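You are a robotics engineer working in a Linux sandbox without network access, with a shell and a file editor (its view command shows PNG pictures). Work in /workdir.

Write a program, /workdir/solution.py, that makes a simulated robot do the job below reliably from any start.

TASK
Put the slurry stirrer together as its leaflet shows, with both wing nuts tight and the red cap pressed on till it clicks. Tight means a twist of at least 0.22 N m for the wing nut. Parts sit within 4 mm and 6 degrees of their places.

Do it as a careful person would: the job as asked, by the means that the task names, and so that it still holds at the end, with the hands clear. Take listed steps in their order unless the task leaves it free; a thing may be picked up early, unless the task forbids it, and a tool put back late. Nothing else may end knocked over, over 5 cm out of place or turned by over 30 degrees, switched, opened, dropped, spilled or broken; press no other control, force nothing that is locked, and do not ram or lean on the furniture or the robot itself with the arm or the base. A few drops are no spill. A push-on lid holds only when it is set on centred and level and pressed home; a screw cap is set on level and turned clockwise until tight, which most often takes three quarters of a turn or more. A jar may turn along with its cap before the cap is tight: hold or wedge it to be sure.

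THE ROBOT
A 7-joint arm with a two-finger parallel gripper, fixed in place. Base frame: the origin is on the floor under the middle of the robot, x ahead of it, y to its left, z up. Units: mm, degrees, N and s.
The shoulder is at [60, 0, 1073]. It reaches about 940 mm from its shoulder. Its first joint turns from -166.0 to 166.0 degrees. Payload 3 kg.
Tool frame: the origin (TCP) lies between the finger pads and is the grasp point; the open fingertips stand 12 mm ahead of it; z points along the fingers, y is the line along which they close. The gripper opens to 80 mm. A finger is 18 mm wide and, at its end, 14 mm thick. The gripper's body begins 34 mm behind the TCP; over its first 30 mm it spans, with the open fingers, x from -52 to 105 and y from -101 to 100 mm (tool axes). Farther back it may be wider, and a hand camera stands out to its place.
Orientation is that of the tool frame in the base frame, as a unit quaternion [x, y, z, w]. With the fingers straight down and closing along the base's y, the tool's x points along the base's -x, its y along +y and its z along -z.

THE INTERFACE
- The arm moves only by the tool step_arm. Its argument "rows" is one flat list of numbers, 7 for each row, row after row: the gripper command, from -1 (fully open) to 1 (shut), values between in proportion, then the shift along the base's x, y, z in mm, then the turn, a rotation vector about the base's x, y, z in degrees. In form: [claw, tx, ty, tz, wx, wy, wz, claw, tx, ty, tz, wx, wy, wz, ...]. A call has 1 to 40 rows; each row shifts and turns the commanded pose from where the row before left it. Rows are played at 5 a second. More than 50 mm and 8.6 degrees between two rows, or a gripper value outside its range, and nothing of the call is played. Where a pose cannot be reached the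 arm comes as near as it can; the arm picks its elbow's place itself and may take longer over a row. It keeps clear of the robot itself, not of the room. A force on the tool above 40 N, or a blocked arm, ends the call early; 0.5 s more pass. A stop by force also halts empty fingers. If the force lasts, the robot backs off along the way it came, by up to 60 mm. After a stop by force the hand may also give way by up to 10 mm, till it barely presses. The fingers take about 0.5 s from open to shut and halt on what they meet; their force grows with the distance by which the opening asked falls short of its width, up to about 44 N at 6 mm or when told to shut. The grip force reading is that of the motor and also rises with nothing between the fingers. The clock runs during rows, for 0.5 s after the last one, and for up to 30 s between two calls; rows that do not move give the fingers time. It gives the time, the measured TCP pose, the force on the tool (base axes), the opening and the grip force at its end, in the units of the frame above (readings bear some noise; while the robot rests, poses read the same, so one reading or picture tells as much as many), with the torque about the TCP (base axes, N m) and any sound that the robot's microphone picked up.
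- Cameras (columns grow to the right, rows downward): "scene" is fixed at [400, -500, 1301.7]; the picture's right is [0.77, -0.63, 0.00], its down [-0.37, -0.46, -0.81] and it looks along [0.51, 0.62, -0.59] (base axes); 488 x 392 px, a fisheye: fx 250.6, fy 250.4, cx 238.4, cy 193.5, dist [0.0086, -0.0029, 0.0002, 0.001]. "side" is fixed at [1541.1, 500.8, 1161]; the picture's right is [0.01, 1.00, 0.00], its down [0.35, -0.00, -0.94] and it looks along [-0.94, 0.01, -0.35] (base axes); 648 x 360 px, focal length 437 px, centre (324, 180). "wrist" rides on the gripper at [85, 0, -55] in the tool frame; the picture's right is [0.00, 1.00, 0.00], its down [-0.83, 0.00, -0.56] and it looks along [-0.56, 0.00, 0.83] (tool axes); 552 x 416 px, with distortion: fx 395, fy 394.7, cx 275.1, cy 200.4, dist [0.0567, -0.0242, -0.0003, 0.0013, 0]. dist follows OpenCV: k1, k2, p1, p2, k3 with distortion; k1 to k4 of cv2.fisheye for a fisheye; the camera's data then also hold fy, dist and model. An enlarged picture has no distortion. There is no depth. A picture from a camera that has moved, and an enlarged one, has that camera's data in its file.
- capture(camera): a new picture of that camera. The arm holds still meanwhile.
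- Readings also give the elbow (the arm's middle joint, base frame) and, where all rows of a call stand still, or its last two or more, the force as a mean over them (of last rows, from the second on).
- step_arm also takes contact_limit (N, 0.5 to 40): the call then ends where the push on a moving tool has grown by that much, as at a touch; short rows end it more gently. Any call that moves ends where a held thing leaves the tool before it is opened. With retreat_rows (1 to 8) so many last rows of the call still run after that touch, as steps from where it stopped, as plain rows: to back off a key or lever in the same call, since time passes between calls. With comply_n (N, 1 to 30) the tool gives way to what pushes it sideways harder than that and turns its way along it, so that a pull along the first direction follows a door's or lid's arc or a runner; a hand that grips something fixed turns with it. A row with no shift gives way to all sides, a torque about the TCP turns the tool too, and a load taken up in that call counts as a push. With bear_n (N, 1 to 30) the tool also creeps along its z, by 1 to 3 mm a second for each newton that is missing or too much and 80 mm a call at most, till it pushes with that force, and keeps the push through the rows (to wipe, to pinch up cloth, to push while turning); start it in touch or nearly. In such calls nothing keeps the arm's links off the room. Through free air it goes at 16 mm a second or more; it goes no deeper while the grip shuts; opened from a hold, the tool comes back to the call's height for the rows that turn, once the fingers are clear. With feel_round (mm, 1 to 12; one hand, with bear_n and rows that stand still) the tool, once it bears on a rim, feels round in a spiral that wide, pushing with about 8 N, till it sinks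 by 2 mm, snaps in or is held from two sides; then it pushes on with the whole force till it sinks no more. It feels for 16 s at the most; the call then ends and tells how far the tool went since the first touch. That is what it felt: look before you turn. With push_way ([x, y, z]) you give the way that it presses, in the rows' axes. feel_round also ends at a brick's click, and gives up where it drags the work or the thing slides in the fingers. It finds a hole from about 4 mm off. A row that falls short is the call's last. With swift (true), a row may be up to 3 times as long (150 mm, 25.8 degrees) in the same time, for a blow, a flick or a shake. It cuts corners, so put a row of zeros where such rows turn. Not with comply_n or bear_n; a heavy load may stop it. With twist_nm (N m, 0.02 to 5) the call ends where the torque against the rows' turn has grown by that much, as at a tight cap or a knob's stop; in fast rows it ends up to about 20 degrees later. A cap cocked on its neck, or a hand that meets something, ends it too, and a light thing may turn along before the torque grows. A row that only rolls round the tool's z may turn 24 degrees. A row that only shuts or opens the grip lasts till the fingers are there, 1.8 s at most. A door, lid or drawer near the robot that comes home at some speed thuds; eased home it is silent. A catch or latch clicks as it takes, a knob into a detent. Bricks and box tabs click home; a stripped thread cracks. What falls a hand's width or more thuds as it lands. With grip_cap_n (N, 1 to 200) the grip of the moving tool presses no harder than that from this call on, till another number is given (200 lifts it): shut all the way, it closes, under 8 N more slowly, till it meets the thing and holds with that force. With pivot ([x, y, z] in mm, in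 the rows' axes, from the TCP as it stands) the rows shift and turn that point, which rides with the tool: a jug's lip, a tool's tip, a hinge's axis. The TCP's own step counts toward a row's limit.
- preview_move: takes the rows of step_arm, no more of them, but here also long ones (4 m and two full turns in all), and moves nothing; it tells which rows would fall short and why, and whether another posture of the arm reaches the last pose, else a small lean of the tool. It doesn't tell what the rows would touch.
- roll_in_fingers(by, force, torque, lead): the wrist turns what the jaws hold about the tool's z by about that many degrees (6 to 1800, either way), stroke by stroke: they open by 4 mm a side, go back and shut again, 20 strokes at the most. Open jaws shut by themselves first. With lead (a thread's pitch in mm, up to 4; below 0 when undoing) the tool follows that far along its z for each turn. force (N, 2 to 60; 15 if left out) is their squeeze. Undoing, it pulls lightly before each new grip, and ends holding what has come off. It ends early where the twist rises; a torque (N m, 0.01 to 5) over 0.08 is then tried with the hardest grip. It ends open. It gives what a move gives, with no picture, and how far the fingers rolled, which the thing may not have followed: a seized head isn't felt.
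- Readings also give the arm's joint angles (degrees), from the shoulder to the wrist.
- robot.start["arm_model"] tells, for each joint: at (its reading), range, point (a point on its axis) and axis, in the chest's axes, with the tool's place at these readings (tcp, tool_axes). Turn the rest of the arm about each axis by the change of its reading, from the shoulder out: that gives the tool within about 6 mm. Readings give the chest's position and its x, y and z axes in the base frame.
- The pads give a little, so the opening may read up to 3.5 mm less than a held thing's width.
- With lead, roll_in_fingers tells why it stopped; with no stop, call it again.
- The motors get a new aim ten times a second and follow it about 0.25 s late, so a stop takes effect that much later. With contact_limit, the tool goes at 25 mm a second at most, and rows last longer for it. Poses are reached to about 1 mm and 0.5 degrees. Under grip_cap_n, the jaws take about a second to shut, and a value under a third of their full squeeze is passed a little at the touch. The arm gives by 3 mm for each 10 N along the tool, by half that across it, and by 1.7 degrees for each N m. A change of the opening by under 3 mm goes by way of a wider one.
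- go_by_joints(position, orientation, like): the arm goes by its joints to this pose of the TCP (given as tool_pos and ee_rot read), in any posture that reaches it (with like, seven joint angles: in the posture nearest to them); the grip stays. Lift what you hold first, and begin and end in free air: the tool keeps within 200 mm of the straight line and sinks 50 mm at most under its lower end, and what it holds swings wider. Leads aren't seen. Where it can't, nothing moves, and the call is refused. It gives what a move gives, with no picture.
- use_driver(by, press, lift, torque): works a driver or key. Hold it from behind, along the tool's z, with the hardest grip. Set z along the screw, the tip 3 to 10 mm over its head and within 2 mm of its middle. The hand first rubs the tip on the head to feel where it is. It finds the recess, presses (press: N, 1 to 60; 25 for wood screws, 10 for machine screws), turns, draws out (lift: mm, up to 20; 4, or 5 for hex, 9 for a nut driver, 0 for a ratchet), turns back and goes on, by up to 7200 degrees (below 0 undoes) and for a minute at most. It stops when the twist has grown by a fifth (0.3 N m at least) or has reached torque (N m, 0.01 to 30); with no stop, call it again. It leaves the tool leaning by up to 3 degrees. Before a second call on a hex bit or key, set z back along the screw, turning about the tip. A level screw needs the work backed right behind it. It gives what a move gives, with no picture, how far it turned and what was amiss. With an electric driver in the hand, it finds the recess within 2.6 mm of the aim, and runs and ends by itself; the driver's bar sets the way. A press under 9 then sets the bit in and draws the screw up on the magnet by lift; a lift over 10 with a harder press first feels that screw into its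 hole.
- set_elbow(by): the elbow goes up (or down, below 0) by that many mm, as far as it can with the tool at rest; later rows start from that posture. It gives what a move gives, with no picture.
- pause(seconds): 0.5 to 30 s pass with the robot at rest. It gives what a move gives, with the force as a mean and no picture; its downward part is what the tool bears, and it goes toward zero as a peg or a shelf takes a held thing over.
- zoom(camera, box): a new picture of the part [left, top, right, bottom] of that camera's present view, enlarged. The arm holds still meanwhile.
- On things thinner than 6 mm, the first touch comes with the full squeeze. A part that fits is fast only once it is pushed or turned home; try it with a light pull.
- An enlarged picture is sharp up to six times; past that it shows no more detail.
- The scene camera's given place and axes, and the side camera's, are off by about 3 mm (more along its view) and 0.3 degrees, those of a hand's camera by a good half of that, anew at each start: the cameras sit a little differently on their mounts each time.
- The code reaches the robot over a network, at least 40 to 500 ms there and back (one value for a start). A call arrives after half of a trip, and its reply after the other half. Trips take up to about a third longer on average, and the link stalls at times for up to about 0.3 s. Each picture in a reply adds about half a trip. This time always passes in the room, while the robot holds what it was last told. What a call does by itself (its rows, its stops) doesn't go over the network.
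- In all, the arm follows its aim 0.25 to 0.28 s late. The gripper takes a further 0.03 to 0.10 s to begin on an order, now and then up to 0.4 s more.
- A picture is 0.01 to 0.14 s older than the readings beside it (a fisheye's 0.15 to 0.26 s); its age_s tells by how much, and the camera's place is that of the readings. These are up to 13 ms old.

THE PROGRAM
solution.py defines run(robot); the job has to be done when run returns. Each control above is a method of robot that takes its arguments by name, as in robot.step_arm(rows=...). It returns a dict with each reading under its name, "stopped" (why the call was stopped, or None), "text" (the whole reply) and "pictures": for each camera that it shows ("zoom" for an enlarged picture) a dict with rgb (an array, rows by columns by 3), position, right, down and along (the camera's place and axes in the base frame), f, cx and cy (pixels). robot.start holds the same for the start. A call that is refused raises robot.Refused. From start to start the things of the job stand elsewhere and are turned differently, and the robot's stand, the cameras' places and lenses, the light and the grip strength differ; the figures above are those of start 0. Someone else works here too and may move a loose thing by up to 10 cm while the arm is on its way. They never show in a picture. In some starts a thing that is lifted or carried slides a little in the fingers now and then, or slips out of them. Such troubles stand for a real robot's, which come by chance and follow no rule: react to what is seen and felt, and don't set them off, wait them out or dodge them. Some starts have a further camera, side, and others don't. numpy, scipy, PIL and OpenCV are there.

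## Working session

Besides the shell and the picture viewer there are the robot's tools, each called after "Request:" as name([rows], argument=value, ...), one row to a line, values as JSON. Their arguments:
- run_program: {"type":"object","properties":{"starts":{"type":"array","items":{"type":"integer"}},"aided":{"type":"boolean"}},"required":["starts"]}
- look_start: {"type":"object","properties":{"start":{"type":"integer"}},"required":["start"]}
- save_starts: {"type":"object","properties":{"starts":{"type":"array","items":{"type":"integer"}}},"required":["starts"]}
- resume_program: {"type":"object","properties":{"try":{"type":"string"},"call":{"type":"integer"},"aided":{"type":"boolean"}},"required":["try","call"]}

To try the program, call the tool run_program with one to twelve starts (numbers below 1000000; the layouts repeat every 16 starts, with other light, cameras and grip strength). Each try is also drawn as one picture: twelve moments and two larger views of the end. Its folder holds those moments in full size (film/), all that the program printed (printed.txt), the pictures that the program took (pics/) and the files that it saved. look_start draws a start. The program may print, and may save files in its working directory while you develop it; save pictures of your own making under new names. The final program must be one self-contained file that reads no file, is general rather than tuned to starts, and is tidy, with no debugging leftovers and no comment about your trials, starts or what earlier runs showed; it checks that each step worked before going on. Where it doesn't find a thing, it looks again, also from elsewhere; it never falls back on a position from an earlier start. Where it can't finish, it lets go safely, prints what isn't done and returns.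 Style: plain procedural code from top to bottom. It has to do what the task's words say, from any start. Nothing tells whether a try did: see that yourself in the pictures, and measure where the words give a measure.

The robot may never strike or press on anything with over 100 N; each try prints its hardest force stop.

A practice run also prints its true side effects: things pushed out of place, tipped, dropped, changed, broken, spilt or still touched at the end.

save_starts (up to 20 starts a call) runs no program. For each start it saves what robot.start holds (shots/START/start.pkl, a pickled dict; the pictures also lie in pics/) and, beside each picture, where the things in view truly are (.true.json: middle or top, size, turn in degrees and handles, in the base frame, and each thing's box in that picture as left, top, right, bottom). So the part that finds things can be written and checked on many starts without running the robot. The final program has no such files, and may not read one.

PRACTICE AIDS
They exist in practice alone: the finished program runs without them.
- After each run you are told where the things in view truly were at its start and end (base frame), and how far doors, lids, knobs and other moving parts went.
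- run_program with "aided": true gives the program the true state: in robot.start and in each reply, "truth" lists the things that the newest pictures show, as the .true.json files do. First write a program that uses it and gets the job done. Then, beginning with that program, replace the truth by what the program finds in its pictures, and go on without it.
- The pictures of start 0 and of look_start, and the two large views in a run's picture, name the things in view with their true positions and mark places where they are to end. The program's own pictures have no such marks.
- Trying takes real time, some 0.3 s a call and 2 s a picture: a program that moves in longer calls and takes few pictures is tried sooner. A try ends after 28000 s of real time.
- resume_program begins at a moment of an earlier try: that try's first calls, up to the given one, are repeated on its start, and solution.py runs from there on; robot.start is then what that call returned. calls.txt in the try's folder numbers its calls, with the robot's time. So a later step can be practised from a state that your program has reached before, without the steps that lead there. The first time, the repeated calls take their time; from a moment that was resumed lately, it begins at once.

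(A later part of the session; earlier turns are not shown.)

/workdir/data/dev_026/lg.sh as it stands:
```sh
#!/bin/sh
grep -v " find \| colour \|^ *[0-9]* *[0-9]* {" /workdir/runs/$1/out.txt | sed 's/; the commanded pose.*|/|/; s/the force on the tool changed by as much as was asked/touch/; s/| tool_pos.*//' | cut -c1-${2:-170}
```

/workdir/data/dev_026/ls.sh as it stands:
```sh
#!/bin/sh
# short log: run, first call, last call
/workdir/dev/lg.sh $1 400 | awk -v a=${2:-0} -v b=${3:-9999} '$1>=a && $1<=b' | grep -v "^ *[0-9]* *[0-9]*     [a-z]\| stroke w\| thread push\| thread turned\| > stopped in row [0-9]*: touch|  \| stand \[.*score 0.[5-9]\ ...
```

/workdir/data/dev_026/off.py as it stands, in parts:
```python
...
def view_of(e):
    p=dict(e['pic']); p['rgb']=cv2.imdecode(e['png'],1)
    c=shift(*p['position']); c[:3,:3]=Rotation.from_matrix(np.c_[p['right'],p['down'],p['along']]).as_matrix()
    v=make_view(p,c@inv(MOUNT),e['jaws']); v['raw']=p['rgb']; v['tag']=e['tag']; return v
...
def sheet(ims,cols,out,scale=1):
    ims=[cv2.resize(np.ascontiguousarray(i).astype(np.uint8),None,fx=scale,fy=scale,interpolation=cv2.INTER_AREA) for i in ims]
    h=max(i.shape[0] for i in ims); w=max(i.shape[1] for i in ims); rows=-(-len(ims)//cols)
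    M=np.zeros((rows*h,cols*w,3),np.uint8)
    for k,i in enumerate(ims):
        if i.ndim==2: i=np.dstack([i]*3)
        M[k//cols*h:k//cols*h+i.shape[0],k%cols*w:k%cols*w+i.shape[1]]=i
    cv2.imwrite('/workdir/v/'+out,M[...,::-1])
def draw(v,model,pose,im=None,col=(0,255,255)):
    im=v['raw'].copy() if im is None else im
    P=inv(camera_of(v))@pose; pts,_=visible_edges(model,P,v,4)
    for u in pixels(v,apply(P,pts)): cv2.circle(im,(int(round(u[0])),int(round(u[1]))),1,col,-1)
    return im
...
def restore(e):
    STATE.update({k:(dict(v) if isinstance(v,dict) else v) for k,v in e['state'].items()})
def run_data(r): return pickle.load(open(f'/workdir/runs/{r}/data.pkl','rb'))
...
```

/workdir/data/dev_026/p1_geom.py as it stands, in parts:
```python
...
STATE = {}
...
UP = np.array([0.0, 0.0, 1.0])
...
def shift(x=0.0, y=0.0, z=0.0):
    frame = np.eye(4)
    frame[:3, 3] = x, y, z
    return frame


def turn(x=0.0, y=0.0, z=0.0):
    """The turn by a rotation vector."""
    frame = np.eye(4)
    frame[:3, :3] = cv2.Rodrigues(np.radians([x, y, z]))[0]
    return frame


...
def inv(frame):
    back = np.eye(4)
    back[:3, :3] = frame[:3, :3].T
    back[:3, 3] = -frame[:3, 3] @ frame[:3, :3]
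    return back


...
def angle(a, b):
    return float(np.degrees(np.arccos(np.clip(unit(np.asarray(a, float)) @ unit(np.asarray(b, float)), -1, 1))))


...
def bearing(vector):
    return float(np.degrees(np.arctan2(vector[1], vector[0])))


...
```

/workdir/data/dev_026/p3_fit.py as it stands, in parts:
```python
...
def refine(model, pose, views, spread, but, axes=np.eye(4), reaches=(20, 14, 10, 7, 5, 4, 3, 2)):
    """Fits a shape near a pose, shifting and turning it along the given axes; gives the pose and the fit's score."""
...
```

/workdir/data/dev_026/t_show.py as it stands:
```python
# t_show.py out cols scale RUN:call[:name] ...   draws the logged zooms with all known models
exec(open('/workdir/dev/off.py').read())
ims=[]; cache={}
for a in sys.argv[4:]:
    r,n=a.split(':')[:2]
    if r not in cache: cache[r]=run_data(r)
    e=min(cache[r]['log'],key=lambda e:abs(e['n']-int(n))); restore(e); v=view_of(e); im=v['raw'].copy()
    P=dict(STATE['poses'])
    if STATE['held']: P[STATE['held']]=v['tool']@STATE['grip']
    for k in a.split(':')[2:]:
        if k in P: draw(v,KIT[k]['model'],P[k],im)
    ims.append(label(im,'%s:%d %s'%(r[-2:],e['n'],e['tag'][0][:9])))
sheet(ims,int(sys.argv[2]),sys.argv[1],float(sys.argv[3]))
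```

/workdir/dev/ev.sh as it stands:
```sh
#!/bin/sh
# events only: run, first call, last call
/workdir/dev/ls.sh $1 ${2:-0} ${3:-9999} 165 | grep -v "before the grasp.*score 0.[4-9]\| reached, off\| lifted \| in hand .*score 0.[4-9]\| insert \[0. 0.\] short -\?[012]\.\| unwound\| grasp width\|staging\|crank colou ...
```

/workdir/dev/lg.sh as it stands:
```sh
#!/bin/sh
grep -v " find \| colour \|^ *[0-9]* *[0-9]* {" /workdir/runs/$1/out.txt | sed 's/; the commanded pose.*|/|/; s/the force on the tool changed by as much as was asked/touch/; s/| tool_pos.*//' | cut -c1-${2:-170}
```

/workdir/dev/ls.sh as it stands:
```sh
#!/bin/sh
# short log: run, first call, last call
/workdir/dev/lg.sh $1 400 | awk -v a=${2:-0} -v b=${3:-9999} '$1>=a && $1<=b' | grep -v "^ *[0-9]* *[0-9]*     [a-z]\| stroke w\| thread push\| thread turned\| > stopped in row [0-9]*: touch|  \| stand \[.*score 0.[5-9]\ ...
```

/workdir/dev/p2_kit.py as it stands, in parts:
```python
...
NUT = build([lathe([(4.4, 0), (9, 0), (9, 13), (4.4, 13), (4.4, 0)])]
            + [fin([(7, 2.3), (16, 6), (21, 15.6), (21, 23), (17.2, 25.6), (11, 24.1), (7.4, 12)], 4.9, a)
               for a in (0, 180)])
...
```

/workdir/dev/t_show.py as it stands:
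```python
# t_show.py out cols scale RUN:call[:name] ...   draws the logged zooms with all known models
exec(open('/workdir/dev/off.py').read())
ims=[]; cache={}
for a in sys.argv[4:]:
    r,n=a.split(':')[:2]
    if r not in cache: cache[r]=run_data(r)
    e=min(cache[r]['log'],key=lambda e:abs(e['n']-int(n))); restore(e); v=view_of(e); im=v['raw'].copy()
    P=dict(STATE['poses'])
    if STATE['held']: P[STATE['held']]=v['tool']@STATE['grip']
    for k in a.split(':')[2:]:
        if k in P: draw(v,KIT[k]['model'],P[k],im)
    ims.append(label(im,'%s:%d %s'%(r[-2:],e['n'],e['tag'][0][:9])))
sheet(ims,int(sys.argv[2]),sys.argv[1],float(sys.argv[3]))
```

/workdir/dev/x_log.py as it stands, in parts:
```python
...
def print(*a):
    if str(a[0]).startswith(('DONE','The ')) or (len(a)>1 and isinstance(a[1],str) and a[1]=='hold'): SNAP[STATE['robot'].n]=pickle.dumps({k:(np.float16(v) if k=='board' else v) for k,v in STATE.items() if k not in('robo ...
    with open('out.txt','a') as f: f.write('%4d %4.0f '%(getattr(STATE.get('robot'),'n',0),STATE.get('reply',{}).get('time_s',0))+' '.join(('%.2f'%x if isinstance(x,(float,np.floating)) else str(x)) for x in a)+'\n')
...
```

View /workdir/v/a.png

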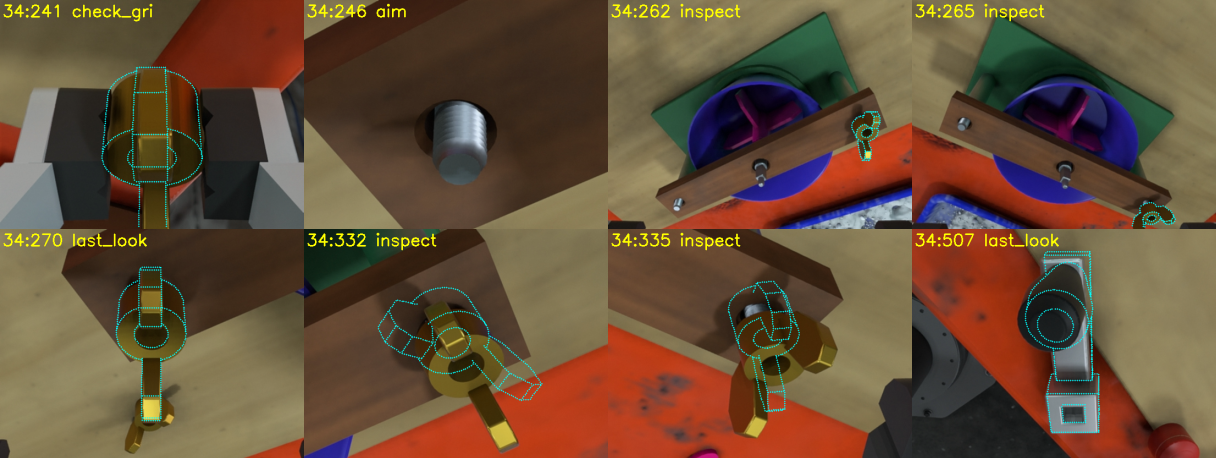

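```bash
cd /workdir; python3 - <<'E'
exec(open('/workdir/dev/off.py').read())
d=run_data('027_start34'); L={e['n']:e for e in d['log']}
for ns in ((263,266),(332,335)):
    ns=[min(L,key=lambda k:abs(k-n)) for n in ns]
    restore(L[ns[1]]); S=STATE['poses']['stand']; vs=[view_of(L[n]) for n in ns]
    r=[refine(NUT,S@shift(-102,0,117)@turn(z=h),vs,(3,3,3,6,6,8),['first nut']) for h in range(0,180,10)]
    p,s=max(r,key=lambda t:t[1]); q=inv(S)@p; print(ns,q[:3,3],q[:3,2],'tilt',angle(q[:3,2],UP),'yaw',bearing(q[:3,0]),s)
sheet([draw(v,NUT,p) for v in vs],2,'a.png',0.8)
E
for s in 34 36 38 40; do dev/lg.sh 027_start$s 150 | grep -A3 "nut reached" | grep -B2 -A1 "stroke" | grep "reached\|stroke" | sed 's/  */ /g'; done
```

```text
[263, 266] [-102.1    -0.32  117.83] [ 0.01 -0.    1.  ] tilt 0.8093372959017687 yaw 61.21597648809067 0.5623087632402005
[332, 335] [-102.1    -0.5   116.74] [0.01 0.   1.  ] tilt 0.5293475351565069 yaw 93.13362330407493 0.560690733791257
 273 464 first nut reached, off by [-0.49 0.22 -4.16 0.07 0.14 0.32] [-0.6, -0.1, -0.2]
 275 467 stroke w 17.60 [-102.31 -0.83 123.76] [1.7, 0.0, 0.0] [0.01, 0.05, 0.03]
 428 700 second nut reached, off by [-0.52 0.09 -3.57 -0.4 -0.25 0.12] [0.4, -0.3, 1.2]
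 430 702 stroke w 17.40 [102.8 0.05 123.93] [2.1, -1.5, 1.2] [0.02, -0.06, -0.05]
 434 709 stroke w 17.50 [102.31 -0.3 124.63] [2.9, -2.1, 0.4] [-0.02, 0.02, 0.02]
 438 715 stroke w 17.20 [102.03 -0.3 124.03] [2.5, -0.5, 0.3] [-0.01, -0.03, 0.02]
 263 502 first nut reached, off by [ 0.89 0.25 -4.19 0.05 0.17 -0.19] [0.5, -0.3, -0.4]
 265 505 stroke w 17.40 [-101.55 -0.47 124.38] [-3.3, -2.5, 1.6] [0.06, -0.02, 0.02]
 269 513 stroke w 17.30 [-101.91 -0.97 124.08] [0.7, -0.7, -0.1] [-0.01, 0.01, 0.03]
 273 521 stroke w 17.20 [-102.19 -1.25 124.78] [-1.4, -3.3, 0.4] [-0.02, -0.03, -0.02]
 404 757 second nut reached, off by [ 0.32 -0.18 -3.51 0.02 0.25 0.25] [0.1, 0.4, -0.4]
 406 761 stroke w 17.40 [101.64 0.3 124.56] [-3.6, -1.9, -0.5] [0.06, 0.01, -0.02]
 410 768 stroke w 17.50 [102.62 0.88 125.06] [0.8, -0.9, -0.7] [0.01, 0.0, -0.05]
 414 776 stroke w 17.40 [102.69 0.96 124.86] [0.7, -0.8, 0.6] [0.02, 0.02, 0.05]
 218 409 first nut reached, off by [-0.46 -0.47 -4.33 -0.02 0.31 0.06] [-0.5, 0.0, -0.5]
 220 412 stroke w 17.40 [-102.77 -1.76 123.34] [-2.2, 1.6, 0.9] [-0.02, -0.01, -0.01]
 224 419 stroke w 17.20 [-102.27 -0.41 122.44] [1.3, 6.7, 0.2] [0.06, -0.01, -0.01]
 228 427 stroke w 17.30 [-102.2 -0.91 122.84] [-1.8, 0.4, -0.4] [-0.01, -0.01, 0.01]
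 391 730 second nut reached, off by [ 0.18 -0.32 -3.94 -0.05 -0.09 -0.02] [-0.4, 0.7, 0.7]
 393 733 stroke w 17.40 [101.6 -0.64 123.53] [-1.6, 0.1, -0.1] [-0.03, 0.03, -0.03]
 397 740 stroke w 17.30 [101.46 -0.92 123.73] [0.4, -0.3, 0.4] [0.0, 0.01, 0.01]
 401 749 stroke w 17.30 [101.74 -0.36 123.03] [1.1, -0.4, -2.7] [-0.03, -0.01, -0.06]
 345 680 first nut reached, off by [-1.1 0.28 -3.08 0.01 -0.17 -0.18] [-0.6, 0.0, 0.4]
 347 683 stroke w 17.20 [-102.38 0.27 124.5 ] [-1.1, -3.7, 1.0] [0.01, 0.0, -0.02]
 351 690 stroke w 17.30 [-102.6 -0.83 124.4 ] [-2.6, -2.3, 1.0] [0.02, 0.0, 0.02]
 355 697 stroke w 17.30 [-102.81 -1.33 124. ] [-2.2, -3.2, 0.8] [-0.03, -0.04, -0.08]
 563 1094 second nut reached, off by [ 0.06 -0.06 -3.97 0.26 -0.2 0.1 ] [1.3, 0.0, 0.1]
 565 1098 stroke w 17.30 [102.34 -1.98 122.56] [4.3, 0.0, 0.2] [0.0, 0.04, -0.1]
 569 1105 stroke w 17.30 [102.14 -2.08 122.86] [2.3, 2.3, 0.5] [0.05, 0.01, 0.0]
 573 1112 stroke w 17.10 [102.44 -2.09 123.66] [3.7, -0.8, 0.8] [-0.02, -0.03, 0.05]
```

View /workdir/v/a.png

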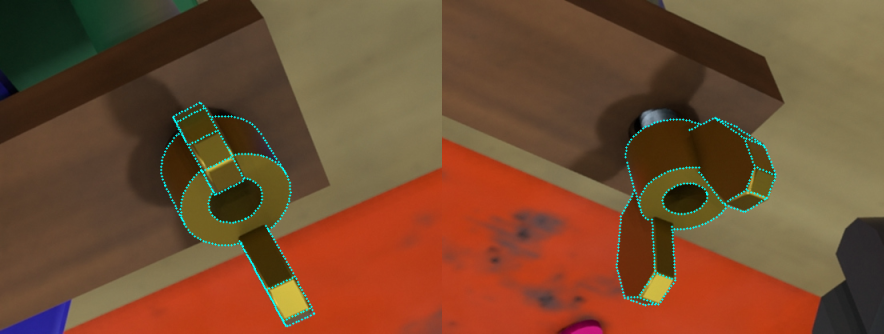

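```bash
cd /workdir; for s in 36 38 40; do echo == $s; dev/ev.sh 027_start$s | grep -v "tighten\|DONE" | cut -c1-150; done
```

```text
== 36
 86 164 bowl hold 7.60 [0 0 52] cost 12.46 pick [0 0 -0] place [-0 0 105] at [-0 -0 12] tilt 0
 117 236 paddle hold 12 [-1 0 94] cost 37.56 pick [9 -10 224] place [-16 -16 135] at [1 0 15] tilt 0
 136 283 paddle insert [0 0] short 3.47 off [0.89 -0.26 3.47 0.04 0.01 -0.04] [0.3, 0.9, -0.3]
 138 286 paddle insert [1.6 0] short 3.27 off [2.09 0.64 3.27 0.06 -0 -0.14] [-0.2, 0.1, 0.6]
 140 288 paddle insert [-1.6 0] short 3.27 off [-2.31 -0.36 3.27 0.17 -0.05 -0.12] [0.5, -0.3, 0.1]
 142 291 paddle insert [0.8 1.39] short 3.57 off [1.09 1.64 3.57 -0.22 -0.22 0.22] [-0.6, 0.4, -0.1]
 144 294 paddle insert [-0.8 -1.39] short 3.47 off [-0.21 -1.26 3.47 0.17 0.19 -0.26] [-0.1, -0.8, 0.6]
 146 296 paddle insert [-0.8 1.39] short 3.37 off [-1.51 1.24 3.37 -0.1 -0.27 0.14] [0.0, -0.3, 0.1]
 148 299 paddle insert [0.8 -1.39] short 3.47 off [0.19 -0.96 3.47 0.18 0.1 0.12] [-0.5, 0.2, -0.4]
 150 301 paddle insert [3.2 0] short 3.57 off [3.79 -0.06 3.57 -0.2 0.13 0.17] [-1.5, -0.8, 1.8]
 152 304 paddle insert [-3.2 0] short 3.27 off [-2.81 0.14 3.27 0.16 -0.29 0.02] [-0.2, -0.2, 0.4]
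 154 307 paddle insert [1.6 2.77] short 3.57 off [0.99 2.84 3.57 -0.22 0.02 0.08] [-0.4, -1.3, 1.4]
 156 309 paddle insert [-1.6 -2.77] short 3.57 off [-1.81 -2.46 3.57 0.24 0.02 -0.38] [0.1, 0.2, 0.3]
 158 312 paddle insert [-1.6 2.77] short 3.67 off [-1.61 1.84 3.67 -0.2 -0.23 0.12] [-0.2, -0.6, 0.2]
 160 314 paddle insert [1.6 -2.77] short 3.57 off [2.89 -1.66 3.57 0.18 0.1 0.12] [-0.5, -0.6, 0.1]
 180 343 bar hold 38 [91 0 14] cost 52.95 pick [-5 -4 136] place [-5 -5 135] at [-0 -0 97] tilt 0
 200 386 bar insert [0 0] short 20.29 off [-0.44 -1.2 20.29 0.1 -0.58 0.23] [0.6, 0.2, -0.9]
 202 388 bar insert [1.6 0] short 21.49 off [1.06 0.3 21.49 -0.01 0.32 -0.06] [-0.3, -1.4, 0.0]
 204 391 bar insert [-1.6 0] short 20.29 off [-0.44 -0.9 20.29 -0.1 0.11 -0.06] [0.0, 0.2, -1.1]
 206 393 bar insert [0.8 1.39] short 22.79 off [0.46 2 22.79 0.28 -0.17 -0.04] [0.4, -0.3, -0.5]
 208 397 bar insert [-0.8 -1.39] short 0.09 off [0.16 -0.7 0.09 -0.14 0.01 -0.05] [0.9, -0.9, -0.8]
 219 412 first nut hold 42 [-0 -0 21] cost 17.18 pick [-1 1 13] place [-0 -0 195] at [-102 -0 118] tilt 0
 302 579 > stopped in row 1: the force on the tool passed its limit at 40 N (the readings are from after the stop)| [0.3, -0.8, 0.4] 56.30
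 303 580 > stopped in row 4: the force on the tool passed its limit at 40 N (the readings are from after the stop)| [-0.8, 0.0, 0.3] 56.50
 360 668 second nut hold 18 [0 -0 15] cost 31.03 pick [-0 -0 139] place [-0 0 164] at [102 -0 118] tilt 0
 469 871 crank hold 21.80 [-0 0 14] cost 21.18 pick [8 -8 -7] place [-0 0 133] at [0 -1 114] tilt 0
 502 938 cap hold 22 [0 -0 16] cost 14.73 pick [1 1 14] place [-0 0 118] at [-1 1 131] tilt 0
 517 975 FORCED DROP cap 3 [-223 -51 178] 0
 517 981 > None | : thud [-0.5, -0.4, -0.2] 0
 517 981 The cap: it slipped out of the fingers.
 555 1039 cap hold 22 [0 -0 16] cost 16.84 pick [1 1 104] place [0 0 118] at [-1 -0 131] tilt 0
 574 1092 cap base paddle [0.37 0.59 0.06 0 0 -0.25] 157 score 0.38
 583 1104 > None | : snap [-2.0, -1.0, 8.5] 21.30
 584 1105 cap pressed 4.50 [-1.6, -0.4, 10.2]
 594 1120 The stirrer is put together.
== 38
 86 152 bowl hold 7.60 [0 -0 52] cost 26.65 pick [14 5 109] place [14 4 105] at [-0 -0 12] tilt 0
 116 218 paddle hold 12 [0 -0 94] cost 7.43 pick [0 -0 177] place [0 0 90] at [-1 0 14] tilt 0
 146 274 bar hold 38 [91 0 17] cost 54.37 pick [-7 -4 137] place [-5 -5 135] at [-0 -0 97] tilt 0
 176 328 first nut hold 42 [0 -0 21] cost 13.19 pick [0 0 127] place [-0 0 195] at [-102 -0 118] tilt 0
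 296 543 second nut hold 42 [0 -0 21] cost 15.79 pick [0 0 216] place [-0 0 180] at [102 -0 118] tilt 0
 309 577 FORCED DROP second nut 3 [-217 -121 166] 0.10
 309 581 > None | : thud [-0.1, -0.1, 0.8] 0.10
 309 581 The second nut: it slipped out of the fingers.
 347 640 second nut hold 42 [0 -0 21] cost 13.15 pick [0 0 179] place [-0 0 180] at [102 -0 118] tilt 0
 463 851 crank hold 21.80 [-0 0 14] cost 28.38 pick [0 -0 33] place [-0 0 135] at [-1 -1 115] tilt 0
 473 877 FORCED DROP crank 1 [266 -79 44] 0.20
 473 880 The crank: it slipped out of the fingers.
 517 960 crank hold 21.80 [1 0 16] cost 34.30 pick [4 -6 33] place [5 5 135] at [-1 -1 115] tilt 0
 528 989 crank in hand [-0.42 2.22 0.39 -0.92 0.76 -1.22] score 0.35
 530 997 > stopped in row 18: the held thing left the tool| : thud [-1.1, 1.0, 0.2] 0
 530 997 The crank: it slipped out of the fingers.
 568 1059 crank hold 21.80 [-0 0 15] cost 21.09 pick [0 -2 93] place [-0 0 135] at [-1 -1 114] tilt 0
 580 1105 > stopped in row 11: the held thing left the tool| : thud [0.0, 0.0, -0.3] 0.10
 580 1105 The crank: it slipped out of the fingers.
 620 1175 crank hold 19 [55 -8 34] cost 141.65 pick [2 13 188] place [25 -42 210] at [189 -119 5] tilt 26
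 631 1221 crank in hand [17.41 1.35 40.12 3.04 1.41 -0.39] score 0.20
 631 1221 The crank: it does not sit in the fingers as it should.
 635 1236 crank set down; cost 57.56 lowest -0.86
 677 1314 crank hold 19 [55 8 36] cost 126.42 pick [34 -37 220] place [32 19 120] at [224 -92 -0] tilt 0
 682 1343 The crank: the hand met something on its way down.
 726 1424 crank hold 19 [54 10 35] cost 134.64 pick [21 -20 39] place [-43 25 60] at [190 -125 2] tilt 10
 740 1475 crank set down; cost 44.63 lowest -0.93
 748 1487 crank hold 21.80 [0 -0 15] cost 24.50 pick [-2 1 150] place [-0 0 135] at [-1 -1 114] tilt 0
 783 1558 cap hold 22 [0 -0 16] cost 14.41 pick [0 0 15] place [-0 0 120] at [-0 0 131] tilt 0
 796 1591 FORCED DROP cap 3 [-225 -48 180] 0.30
 796 1595 > None | : thud [-0.1, -0.3, 0.0] 0.30
 796 1595 The cap: it slipped out of the fingers.
 834 1652 cap hold 22 [0 -0 16] cost 16.80 pick [-0 0 107] place [0 0 120] at [-1 -1 131] tilt 0
 850 1698 cap base paddle [0.19 0.25 0.05 0 0 -0.01] 154 score 0.34
 860 1711 > None | : snap [0.1, -1.1, 9.1] 20.20
 861 1712 cap pressed 6 [0.3, -1.2, 12.5]
 871 1724 The stirrer is put together.
== 40
 156 306 bowl hold 7.60 [-0 -0 52] cost 22.65 pick [10 -10 46] place [13 -7 60] at [0 0 12] tilt 0
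 187 381 paddle hold 12 [0 -0 94] cost 7.68 pick [-0 0 109] place [0 0 45] at [0 0 16] tilt 0
 198 405 FORCED DROP paddle 1 [211 48 123] 5.10
 221 442 bar hold 38 [-90 1 21] cost 45.50 pick [2 6 71] place [-0 0 90] at [0 0 97] tilt 0
 240 480 bar insert [0 0] short 9.30 off [0.55 0.24 9.3 -0.08 0.08 0.14] [-0.5, 0.7, -1.7]
 242 483 bar insert [1.6 0] short -0.10 off [0.55 -0.16 -0.1 0.25 -0.4 0.03] [-1.6, 2.8, 1.1]
 253 497 first nut hold 42 [0 -0 21] cost 13.24 pick [0 0 94] place [-0 0 165] at [-102 0 118] tilt 0
 263 523 FORCED DROP first nut 1 [-259 -169 50] 0
 263 526 The first nut: it slipped out of the fingers.
 301 592 first nut hold 42 [0 -0 21] cost 13.24 pick [1 0 94] place [-0 0 165] at [-102 0 118] tilt 0
 515 982 second nut hold 18 [-1 0 15] cost 52.50 pick [8 -1 267] place [-4 -6 151] at [102 0 118] tilt 0
 536 1048 second nut base stand [-1.14 0.86 0.02 0 0 -0.62] 86 score 0.32
 638 1214 crank hold 21.80 [-0 0 18] cost 20.80 pick [-1 -2 49] place [-0 0 90] at [0 -1 116] tilt 0
 671 1275 cap hold 22 [-0 -0 17] cost 15.55 pick [-1 1 47] place [0 0 76] at [1 -2 133] tilt 0
 684 1306 FORCED DROP cap 3 [222 -40 182] 0
 684 1309 > None | : thud [-0.1, 0.2, 0.3] 0
 684 1309 The cap: it slipped out of the fingers.
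 722 1367 cap hold 22 [0 0 17] cost 15.37 pick [0 -1 59] place [0 0 76] at [1 -2 133] tilt 0
 739 1414 cap base paddle [1.08 0.08 -0.01 0 0 -0.25] 163 score 0.27
 749 1428 > None | : snap [-0.9, -0.9, 9.0] 21
 750 1429 cap pressed 7.50 [-3.1, -0.8, 14.7]
 760 1442 The stirrer is put together.
```

```bash
cd /workdir; grep " find \| score .* colour" runs/027_start40/out.txt | grep nut | cut -c1-90 | head -50; dev/lg.sh 027_start38 200 | awk '$1>=677 && $1<=682' | sed 's/  */ /g'; python3 dev/t_show.py a.png 4 0.55 "027_start38:625:crank" "027_start38:631:crank" "027_start38:676" "027_start40:739:paddle:crank"  "027_start38:850:paddle:crank" "027_start40:536:stand" 027_start40:32 027_start40:62
```

```text
  69  112 first nut score 0.48 colour True
  69  112 find first nut [405.45 646.83 772.72] True
  73  124 second nut score 0.34 colour True
  73  124 find second nut [393.24 691.44 772.72] False
  75  132 find second nut [444.91 744.39 772.72] False
  77  135 find second nut [356.91 745.38 772.72] False
  79  141 find second nut [599.03 172.12 772.72] False
  81  147 find second nut [325.68 772.62 772.72] False
  83  155 find second nut [ 575.18 -303.31  772.72] False
  85  163 find second nut [332.38 736.53 772.72] False
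 115  219 second nut score 0.33 colour True
 115  219 find second nut [395.59 706.68 772.72] False
 115  219 find second nut [1078.66  948.46  772.72] False
 117  226 find second nut [346.03 748.23 772.72] False
 119  230 find second nut [381.67 752.15 772.72] False
 121  234 find second nut [462.82 750.33 772.72] False
 123  237 find second nut [494.3  742.67 772.72] False
 123  237 find second nut [523.43 802.5  772.72] False
 125  243 find second nut [267.19 178.21 772.72] False
 147  281 second nut score 0.33 colour True
 147  281 find second nut [394.81 699.11 772.72] False
 149  288 find second nut [359.56 736.81 772.72] False
 151  294 find second nut [598.22 172.17 772.72] False
 153  300 find second nut [654.76 693.55 772.72] False
 155  306 find second nut [662.19  90.2  772.72] False
 300  592 first nut score 0.47 colour True
 300  592 find first nut [406.14 648.82 772.7 ] True
 448  844 second nut score 0.35 colour True
 448  844 find second nut [392.74 694.9  772.68] False
 450  852 find second nut [343.62 743.18 772.68] False
 450  852 find second nut [707.04 740.6  772.68] False
 452  856 find second nut [525.68 746.84 772.68] False
 452  856 find second nut [658.26 745.93 772.68] False
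 454  860 find second nut [418.77 740.73 772.68] False
 456  864 find second nut [480.08 748.5  772.68] False
 456  864 find second nut [614.46 751.03 772.68] False
 480  908 second nut score 0.34 colour True
 480  908 find second nut [395.97 704.83 772.68] False
 482  917 find second nut [548.99 748.07 772.68] False
 484  924 find second nut [266.19 180.7  772.68] False
 486  929 find second nut [348.56 747.12 772.68] False
 486  929 find second nut [640.42 755.98 772.68] False
 486  929 find second nut [1086.88  947.38  772.68] False
 488  933 find second nut [452.35 749.37 772.68] False
 490  938 find second nut [266.72 273.65 772.68] False
 510  969 find second nut [585.82 751.97 772.68] False
 514  982 second nut score 0.55 colour True
 514  982 find second nut [395.42 703.19 772.68] True
 677 1314 crank hold 19 [55. 8. 36.] cost 126.42 doubt 0 pick [ 34. -37. 220.] place [ 32. 19. 120.] at [224. -92. -0.] tilt 0
 682 1343 The crank: the hand met something on its way down.
```

View /workdir/v/a.png

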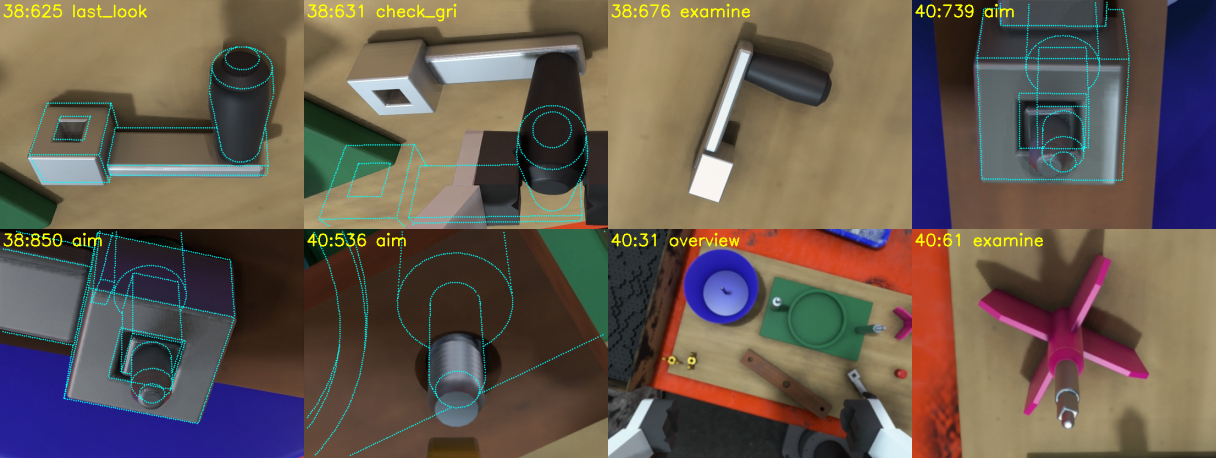

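```bash
cd /workdir; wc -l dev/p*.py; ls dev runs | head -80
```

```text
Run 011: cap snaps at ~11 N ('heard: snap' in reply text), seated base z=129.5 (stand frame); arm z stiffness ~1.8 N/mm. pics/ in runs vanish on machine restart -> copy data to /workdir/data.
Design: obstacles from wrist stereo (SGBM), not from fixed furniture positions. Pieces: p4_arm, p5_find, p6_plan, p7_job.
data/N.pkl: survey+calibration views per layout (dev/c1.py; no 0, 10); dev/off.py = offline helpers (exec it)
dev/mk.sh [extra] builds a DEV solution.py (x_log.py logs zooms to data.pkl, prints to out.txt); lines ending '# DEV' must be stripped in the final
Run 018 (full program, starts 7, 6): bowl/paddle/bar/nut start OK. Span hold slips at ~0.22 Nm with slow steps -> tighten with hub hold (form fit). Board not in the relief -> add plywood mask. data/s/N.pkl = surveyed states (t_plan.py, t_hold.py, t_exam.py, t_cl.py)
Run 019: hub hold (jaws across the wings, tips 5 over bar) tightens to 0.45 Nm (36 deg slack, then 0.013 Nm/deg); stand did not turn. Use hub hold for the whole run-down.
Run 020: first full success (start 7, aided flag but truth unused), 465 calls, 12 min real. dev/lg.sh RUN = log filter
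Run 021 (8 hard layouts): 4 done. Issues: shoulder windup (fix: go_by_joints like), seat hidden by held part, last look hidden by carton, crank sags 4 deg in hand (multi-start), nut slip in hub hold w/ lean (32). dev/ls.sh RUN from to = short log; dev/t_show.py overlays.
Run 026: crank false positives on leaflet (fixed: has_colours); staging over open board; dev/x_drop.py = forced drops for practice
  127 dev/p1_geom.py
   72 dev/p2_kit.py
  140 dev/p3_fit.py
  254 dev/p4_arm.py
  286 dev/p5_find.py
  153 dev/p6_plan.py
  382 dev/p7_job.py
 1414 total
dev:
c1.py
c2.py
d1.py
d2.py
d3.py
dimfit.py
e1.py
e10.py
e11.py
e2.py
e3.py
e4.py
e5.py
e6.py
e7.py
e8.py
e9.py
ed.py
ev.sh
lg.sh
lib0.py
ls.sh
mk.sh
mkres.py
mount8.pkl
off.py
old_experiment.py
p1_geom.py
p2_kit.py
p3_fit.py
p4_arm.py
p5_find.py
p6_plan.py
p7_job.py
t_board.py
t_cal.py
t_cl.py
t_col.py
t_err.py
t_exam.py
t_hand.py
t_hold.py
t_hold2.py
t_knob.py
t_list.py
t_mask.py
t_plan.py
t_rank.py
t_search.py
t_show.py
t_stereo.py
t_sweep.py
t_sweep2.py
tools.py
x_drop.py
x_log.py
x_motion.py
x_run.py

runs:
002_start1
004_start1
005_start1
006_start8
007_start8
008_start8
009_start8
010_start8
011_start8
012_start1
012_start12
012_start5
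012_start8
013_start10
013_start11
013_start13
013_start14
013_start15
013_start2
```

```bash
cd /workdir; cat dev/p1_geom.py dev/p2_kit.py
```

```text
import contextlib
import functools
import itertools

import cv2
import numpy as np
from scipy.spatial import cKDTree
from scipy.spatial.transform import Rotation

STATE = {}
STILL, NEUTRAL = np.zeros(6), np.ones(3)
UP = np.array([0.0, 0.0, 1.0])
SHOULDER = np.array([60.0, 0.0, 1073.0])


class Trouble(Exception):
    """A step went wrong and has to be begun again."""


# ---------------------------------------------------------------- frames (4 x 4 matrices, mm and degrees)


def shift(x=0.0, y=0.0, z=0.0):
    frame = np.eye(4)
    frame[:3, 3] = x, y, z
    return frame


def turn(x=0.0, y=0.0, z=0.0):
    """The turn by a rotation vector."""
    frame = np.eye(4)
    frame[:3, :3] = cv2.Rodrigues(np.radians([x, y, z]))[0]
    return frame


def nudge(six):
    return shift(*six[:3]) @ turn(*six[3:6])


def inv(frame):
    back = np.eye(4)
    back[:3, :3] = frame[:3, :3].T
    back[:3, 3] = -frame[:3, 3] @ frame[:3, :3]
    return back


def apply(frame, points):
    return np.asarray(points, float) @ frame[:3, :3].T + frame[:3, 3]


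def unit(vectors):
    return vectors / (np.linalg.norm(vectors, axis=-1, keepdims=True) + 1e-12)


def rotvec(frame):
    return Rotation.from_matrix(frame[:3, :3]).as_rotvec(degrees=True)


def angle(a, b):
    return float(np.degrees(np.arccos(np.clip(unit(np.asarray(a, float)) @ unit(np.asarray(b, float)), -1, 1))))


def swing(a, b):
    """The shortest turn that takes direction a to direction b."""
    return turn(*unit(np.cross(a, b) + [1e-9, 0, 0]) * angle(a, b))


def bearing(vector):
    return float(np.degrees(np.arctan2(vector[1], vector[0])))


def wrap(degrees, period=360):
    return (degrees + period / 2) % period - period / 2


# ---------------------------------------------------------------- shapes: a solid is a stack of closed rings of points


def lathe(profile, x=0.0, sides=32):
    """A round solid about a vertical axis at x; the profile lists (radius, height), going up on the outside."""
    a = np.arange(sides) * 2 * np.pi / sides
    return np.array([np.c_[x + r * np.cos(a), r * np.sin(a), np.full(sides, z)] for r, z in profile])


def prism(corners, low, high):
    """An upright prism over a convex outline, given counter-clockwise."""
    rim = np.array(corners, float)
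    middle = np.tile(rim.mean(0), (len(rim), 1))
    return np.array([np.c_[ring, np.full(len(rim), z)] for ring, z in
                     ((middle, low), (rim, low), (rim, high), (middle, high))])


def block(x0, x1, y0, y1, z0, z1):
    return prism([(x0, y0), (x1, y0), (x1, y1), (x0, y1)], z0, z1)


def fin(corners, thickness, heading):
    """An upright plate whose outline is given as (radius, height)."""
    return apply(turn(z=heading) @ turn(x=90), prism(corners, -thickness / 2, thickness / 2))


def surface(solids, spacing):
    """Points all over the solids, no more than spacing apart."""
    def between_rows(a, b):
        return np.linspace(a, b, 2 + int(np.linalg.norm(b - a, axis=-1).max() / spacing))
    points = [between_rows(ring, np.roll(ring, -1, 0)).reshape(-1, 3)
              for rings in solids for low, high in zip(rings, rings[1:]) for ring in between_rows(low, high)]
    points = np.concatenate(points)
    return points[np.sort(np.unique(np.round(points / (0.6 * spacing)), axis=0, return_index=True)[1])]


def build(solids, spacing=2):
    """A shape: the solids' surface points and faces, and their edges with the normals of the faces on either side."""
    faces, edges = [], []
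    for rings in solids:
        after = np.roll(rings, -1, 1)
        normals = unit(np.cross(after[1:] - rings[:-1], rings[1:] - after[:-1]))
        faces.append(np.stack([rings[:-1], after[:-1], after[1:], rings[1:], normals], 2).reshape(-1, 5, 3))
        padded = np.concatenate([-normals[:1], normals, -normals[-1:]])
        edges.append(np.stack([rings, after, padded[:-1], padded[1:]], 2).reshape(-1, 4, 3))
        edges.append(np.stack([rings[:-1], rings[1:], np.roll(normals, 1, 1), normals], 2).reshape(-1, 4, 3))
    faces, edges = np.concatenate(faces), np.concatenate(edges)
    bend = (edges[:, 2] * edges[:, 3]).sum(1)
    real = (bend < 0.99999) & (np.linalg.norm(edges[:, 0] - edges[:, 1], axis=1) > 1e-6)
    return {'solids': solids, 'points': surface(solids, spacing), 'faces': faces, 'edges': edges[real],
            'crease': bend[real] < 0.9}


# ---------------------------------------------------------------- the kit; each part's origin is under its axis

POST_X, PLATE_TOP, POST_TOP, STUD_TOP = 102.0, 10.1, 97.0, 120.0

STAND = build([block(-120, 120, -72, 72, 0, PLATE_TOP),
               lathe([(67.4, PLATE_TOP), (67.4, 16.7), (61, 16.7), (61, PLATE_TOP)], sides=48)]
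              + [lathe([(9, PLATE_TOP), (9, POST_TOP), (3.9, POST_TOP), (3.9, 117), (3, STUD_TOP), (0, STUD_TOP)], x)
                 for x in (-POST_X, POST_X)])
BOWL = build([lathe([(0, 0), (56, 0), (77.3, 72.3), (74.7, 72.6), (53.5, 3.5), (0, 3.5)], sides=48),
              lathe([(3.8, 3.5), (3.8, 55), (1.6, 58), (0, 58)], sides=16)])
PADDLE = build([lathe([(0, 0), (9.5, 0), (9.5, 60), (6, 66), (6, 98.5), (0, 98.5)]),
                block(-3.8, 3.8, -3.8, 3.8, 98.5, 114.8), lathe([(3, 114.8), (3, 121), (1.8, 123), (0, 123)], sides=20)]
               + [fin([(8, 0), (45.8, 0), (52.8, 28.2), (40, 36), (8, 36)], 3.9, a) for a in (0, 90, 180, 270)])
BAR = build([block(-120, 120, -19, 19, 0, 14)]
            + [lathe([(r, 14), (r - 1, 13)], x, 24) for x, r in ((-POST_X, 5), (0, 7.6), (POST_X, 5))])
NUT = build([lathe([(4.4, 0), (9, 0), (9, 13), (4.4, 13), (4.4, 0)])]
            + [fin([(7, 2.3), (16, 6), (21, 15.6), (21, 23), (17.2, 25.6), (11, 24.1), (7.4, 12)], 4.9, a)
               for a in (0, 180)])
CRANK = build([block(-10.9, 10.9, -10.9, 10.9, 0, 15.5), block(10.9, 64, -8, 8, 0, 5.6),
               lathe([(6.6, 5.6), (9.5, 33.3), (8.5, 42.6), (4.7, 46), (0, 46)], 55),
               apply(turn(z=45), lathe([(7, 15.5), (5.8, 14.5)], sides=4))])
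HUB, KNOB = build(CRANK['solids'][:1]), build(CRANK['solids'][2:3])
CAP = build([lathe([(0, 9), (3.2, 9), (3.2, 0), (11, 0), (11, 15), (7, 18), (0, 18)])])

ANY = range(0, 360, 15)


def level(*headings):
    return [turn(z=heading)[:3, 0] for heading in headings]


# colour: hue and its leeway, least and most saturation; share: how much of the part has it, at the least
# thinnest: the narrowest patch of that colour that counts
# rests: which of the part's directions may point up as it lies about, and after how many degrees it looks the same
# holds: the middle of the contact, how far ahead of the TCP that is, the lines along which the jaws may close,
#        the width there, how far the jaws may be askew, and what speaks against this hold
# seat: the part it goes on, the tip that guides it (in that part's frame), how far its base ends below that tip,
#       and its headings there
KIT = {
    'stand': dict(model=STAND, colour=(150, 30, 0.3, 1), share=0.2, thinnest=8, rests=[(UP, 180)]),
    'bowl': dict(model=BOWL, colour=(241, 18, 0.45, 1), share=0.5, thinnest=9, rests=[(UP, 1)],
                 holds=[((0, 0, 52), 0, level(*ANY[:12]), 7.6, 0, 0)],
                 seat=('stand', (0, 0, 16.7), 4.9, ANY)),
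    'paddle': dict(model=PADDLE, colour=(328, 22, 0.4, 1), share=0.25, thinnest=2,
                   rests=[(UP, 90), ((1, 1, -0.52), 360)],
                   holds=[((0, 0, 91), 3, level(*ANY[:12]), 12, 0, 0), ((0, 0, 50), 0, level(*ANY[:12]), 19, 0, 20)],
                   seat=('bowl', (0, 0, 58), 54.5, (0, 90, 180, 270))),
    'bar': dict(model=BAR, colour=(23, 11, 0.3, 0.68), share=0.45, thinnest=9,
                rests=[(UP, 180), ((0, 0.35, 1), 360), ((0, 1, 0), 180)],
                holds=[((x, 0, 7), 7, level(90), 38, 10, abs(x) / 4) for x in (0, -35, 35, -70, 70, -90, 90)]
                + [((x, 0, 7), 7, [UP], 14, 10, 40) for x in (-60, 60)],
                seat=('stand', (0, 0, 138.5), 41.5, (0, 180))),
    'first nut': dict(model=NUT, colour=(44, 22, 0.5, 1), share=0.15, thinnest=2,
                      rests=[(UP, 180), ((0.3, 1, 0), 360), ((-0.3, 1, 0), 360), ((0, 0.9, -0.5), 360), (-UP, 180)],
                      holds=[((0, 0, 19), 2, level(0), 42, 20, 0), ((0, 0, 13), 2, level(0), 42, 20, 12),
                             ((0, 0, 19), 2, level(-15, 15), 42, 0, 20), ((0, 0, 11.5), 2, [UP], 23, 0, 40),
                             ((0, 0, 6.5), 17, [UP], 13, 0, 40)]
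                      + [((x, 0, 19), 7, level(90), 5, 20, 35) for x in (-17, 17)]
                      + [((0, 0, 8), 7, level(90 + a), 18, 20, 8 + abs(a) / 2) for a in range(-45, 46, 15)],
                      seat=('stand', (-POST_X, 0, STUD_TOP), 2, ANY)),
    'crank': dict(model=CRANK, colour=(0, 180, 0, 0.22), share=0.3, thinnest=5,
                  rests=[(up, 360) for up in (UP, (-0.1, 1, 0), (-0.1, -1, 0), (0.45, 0, -0.9), (-1, 0, 0), (1, 0, 0))],
                  holds=[((0, 0, 8), 6, level(90), 21.8, 10, 0), ((0, 0, 12), 8, level(0), 21.8, 0, 15),
                         ((55, 0, 33), 3, level(*ANY[:12]), 19, 0, 40)],
                  seat=('paddle', (0, 0, 123), 24.5, (0,))),
    'cap': dict(model=CAP, colour=(0, 8, 0.42, 1), share=0.4, thinnest=5, rests=[(UP, 1), (-UP, 1), ((0, 1, 0), 360)],
                holds=[((0, 0, 9), 7, level(*ANY[:12]), 22, 10, 0)],
                seat=('paddle', (0, 0, 123), 7.5, ANY)),
}
KIT['second nut'] = dict(KIT['first nut'], seat=('stand', (POST_X, 0, STUD_TOP), 2, ANY))
ORDER = ('bowl', 'paddle', 'bar', 'first nut', 'second nut', 'crank', 'cap')
```

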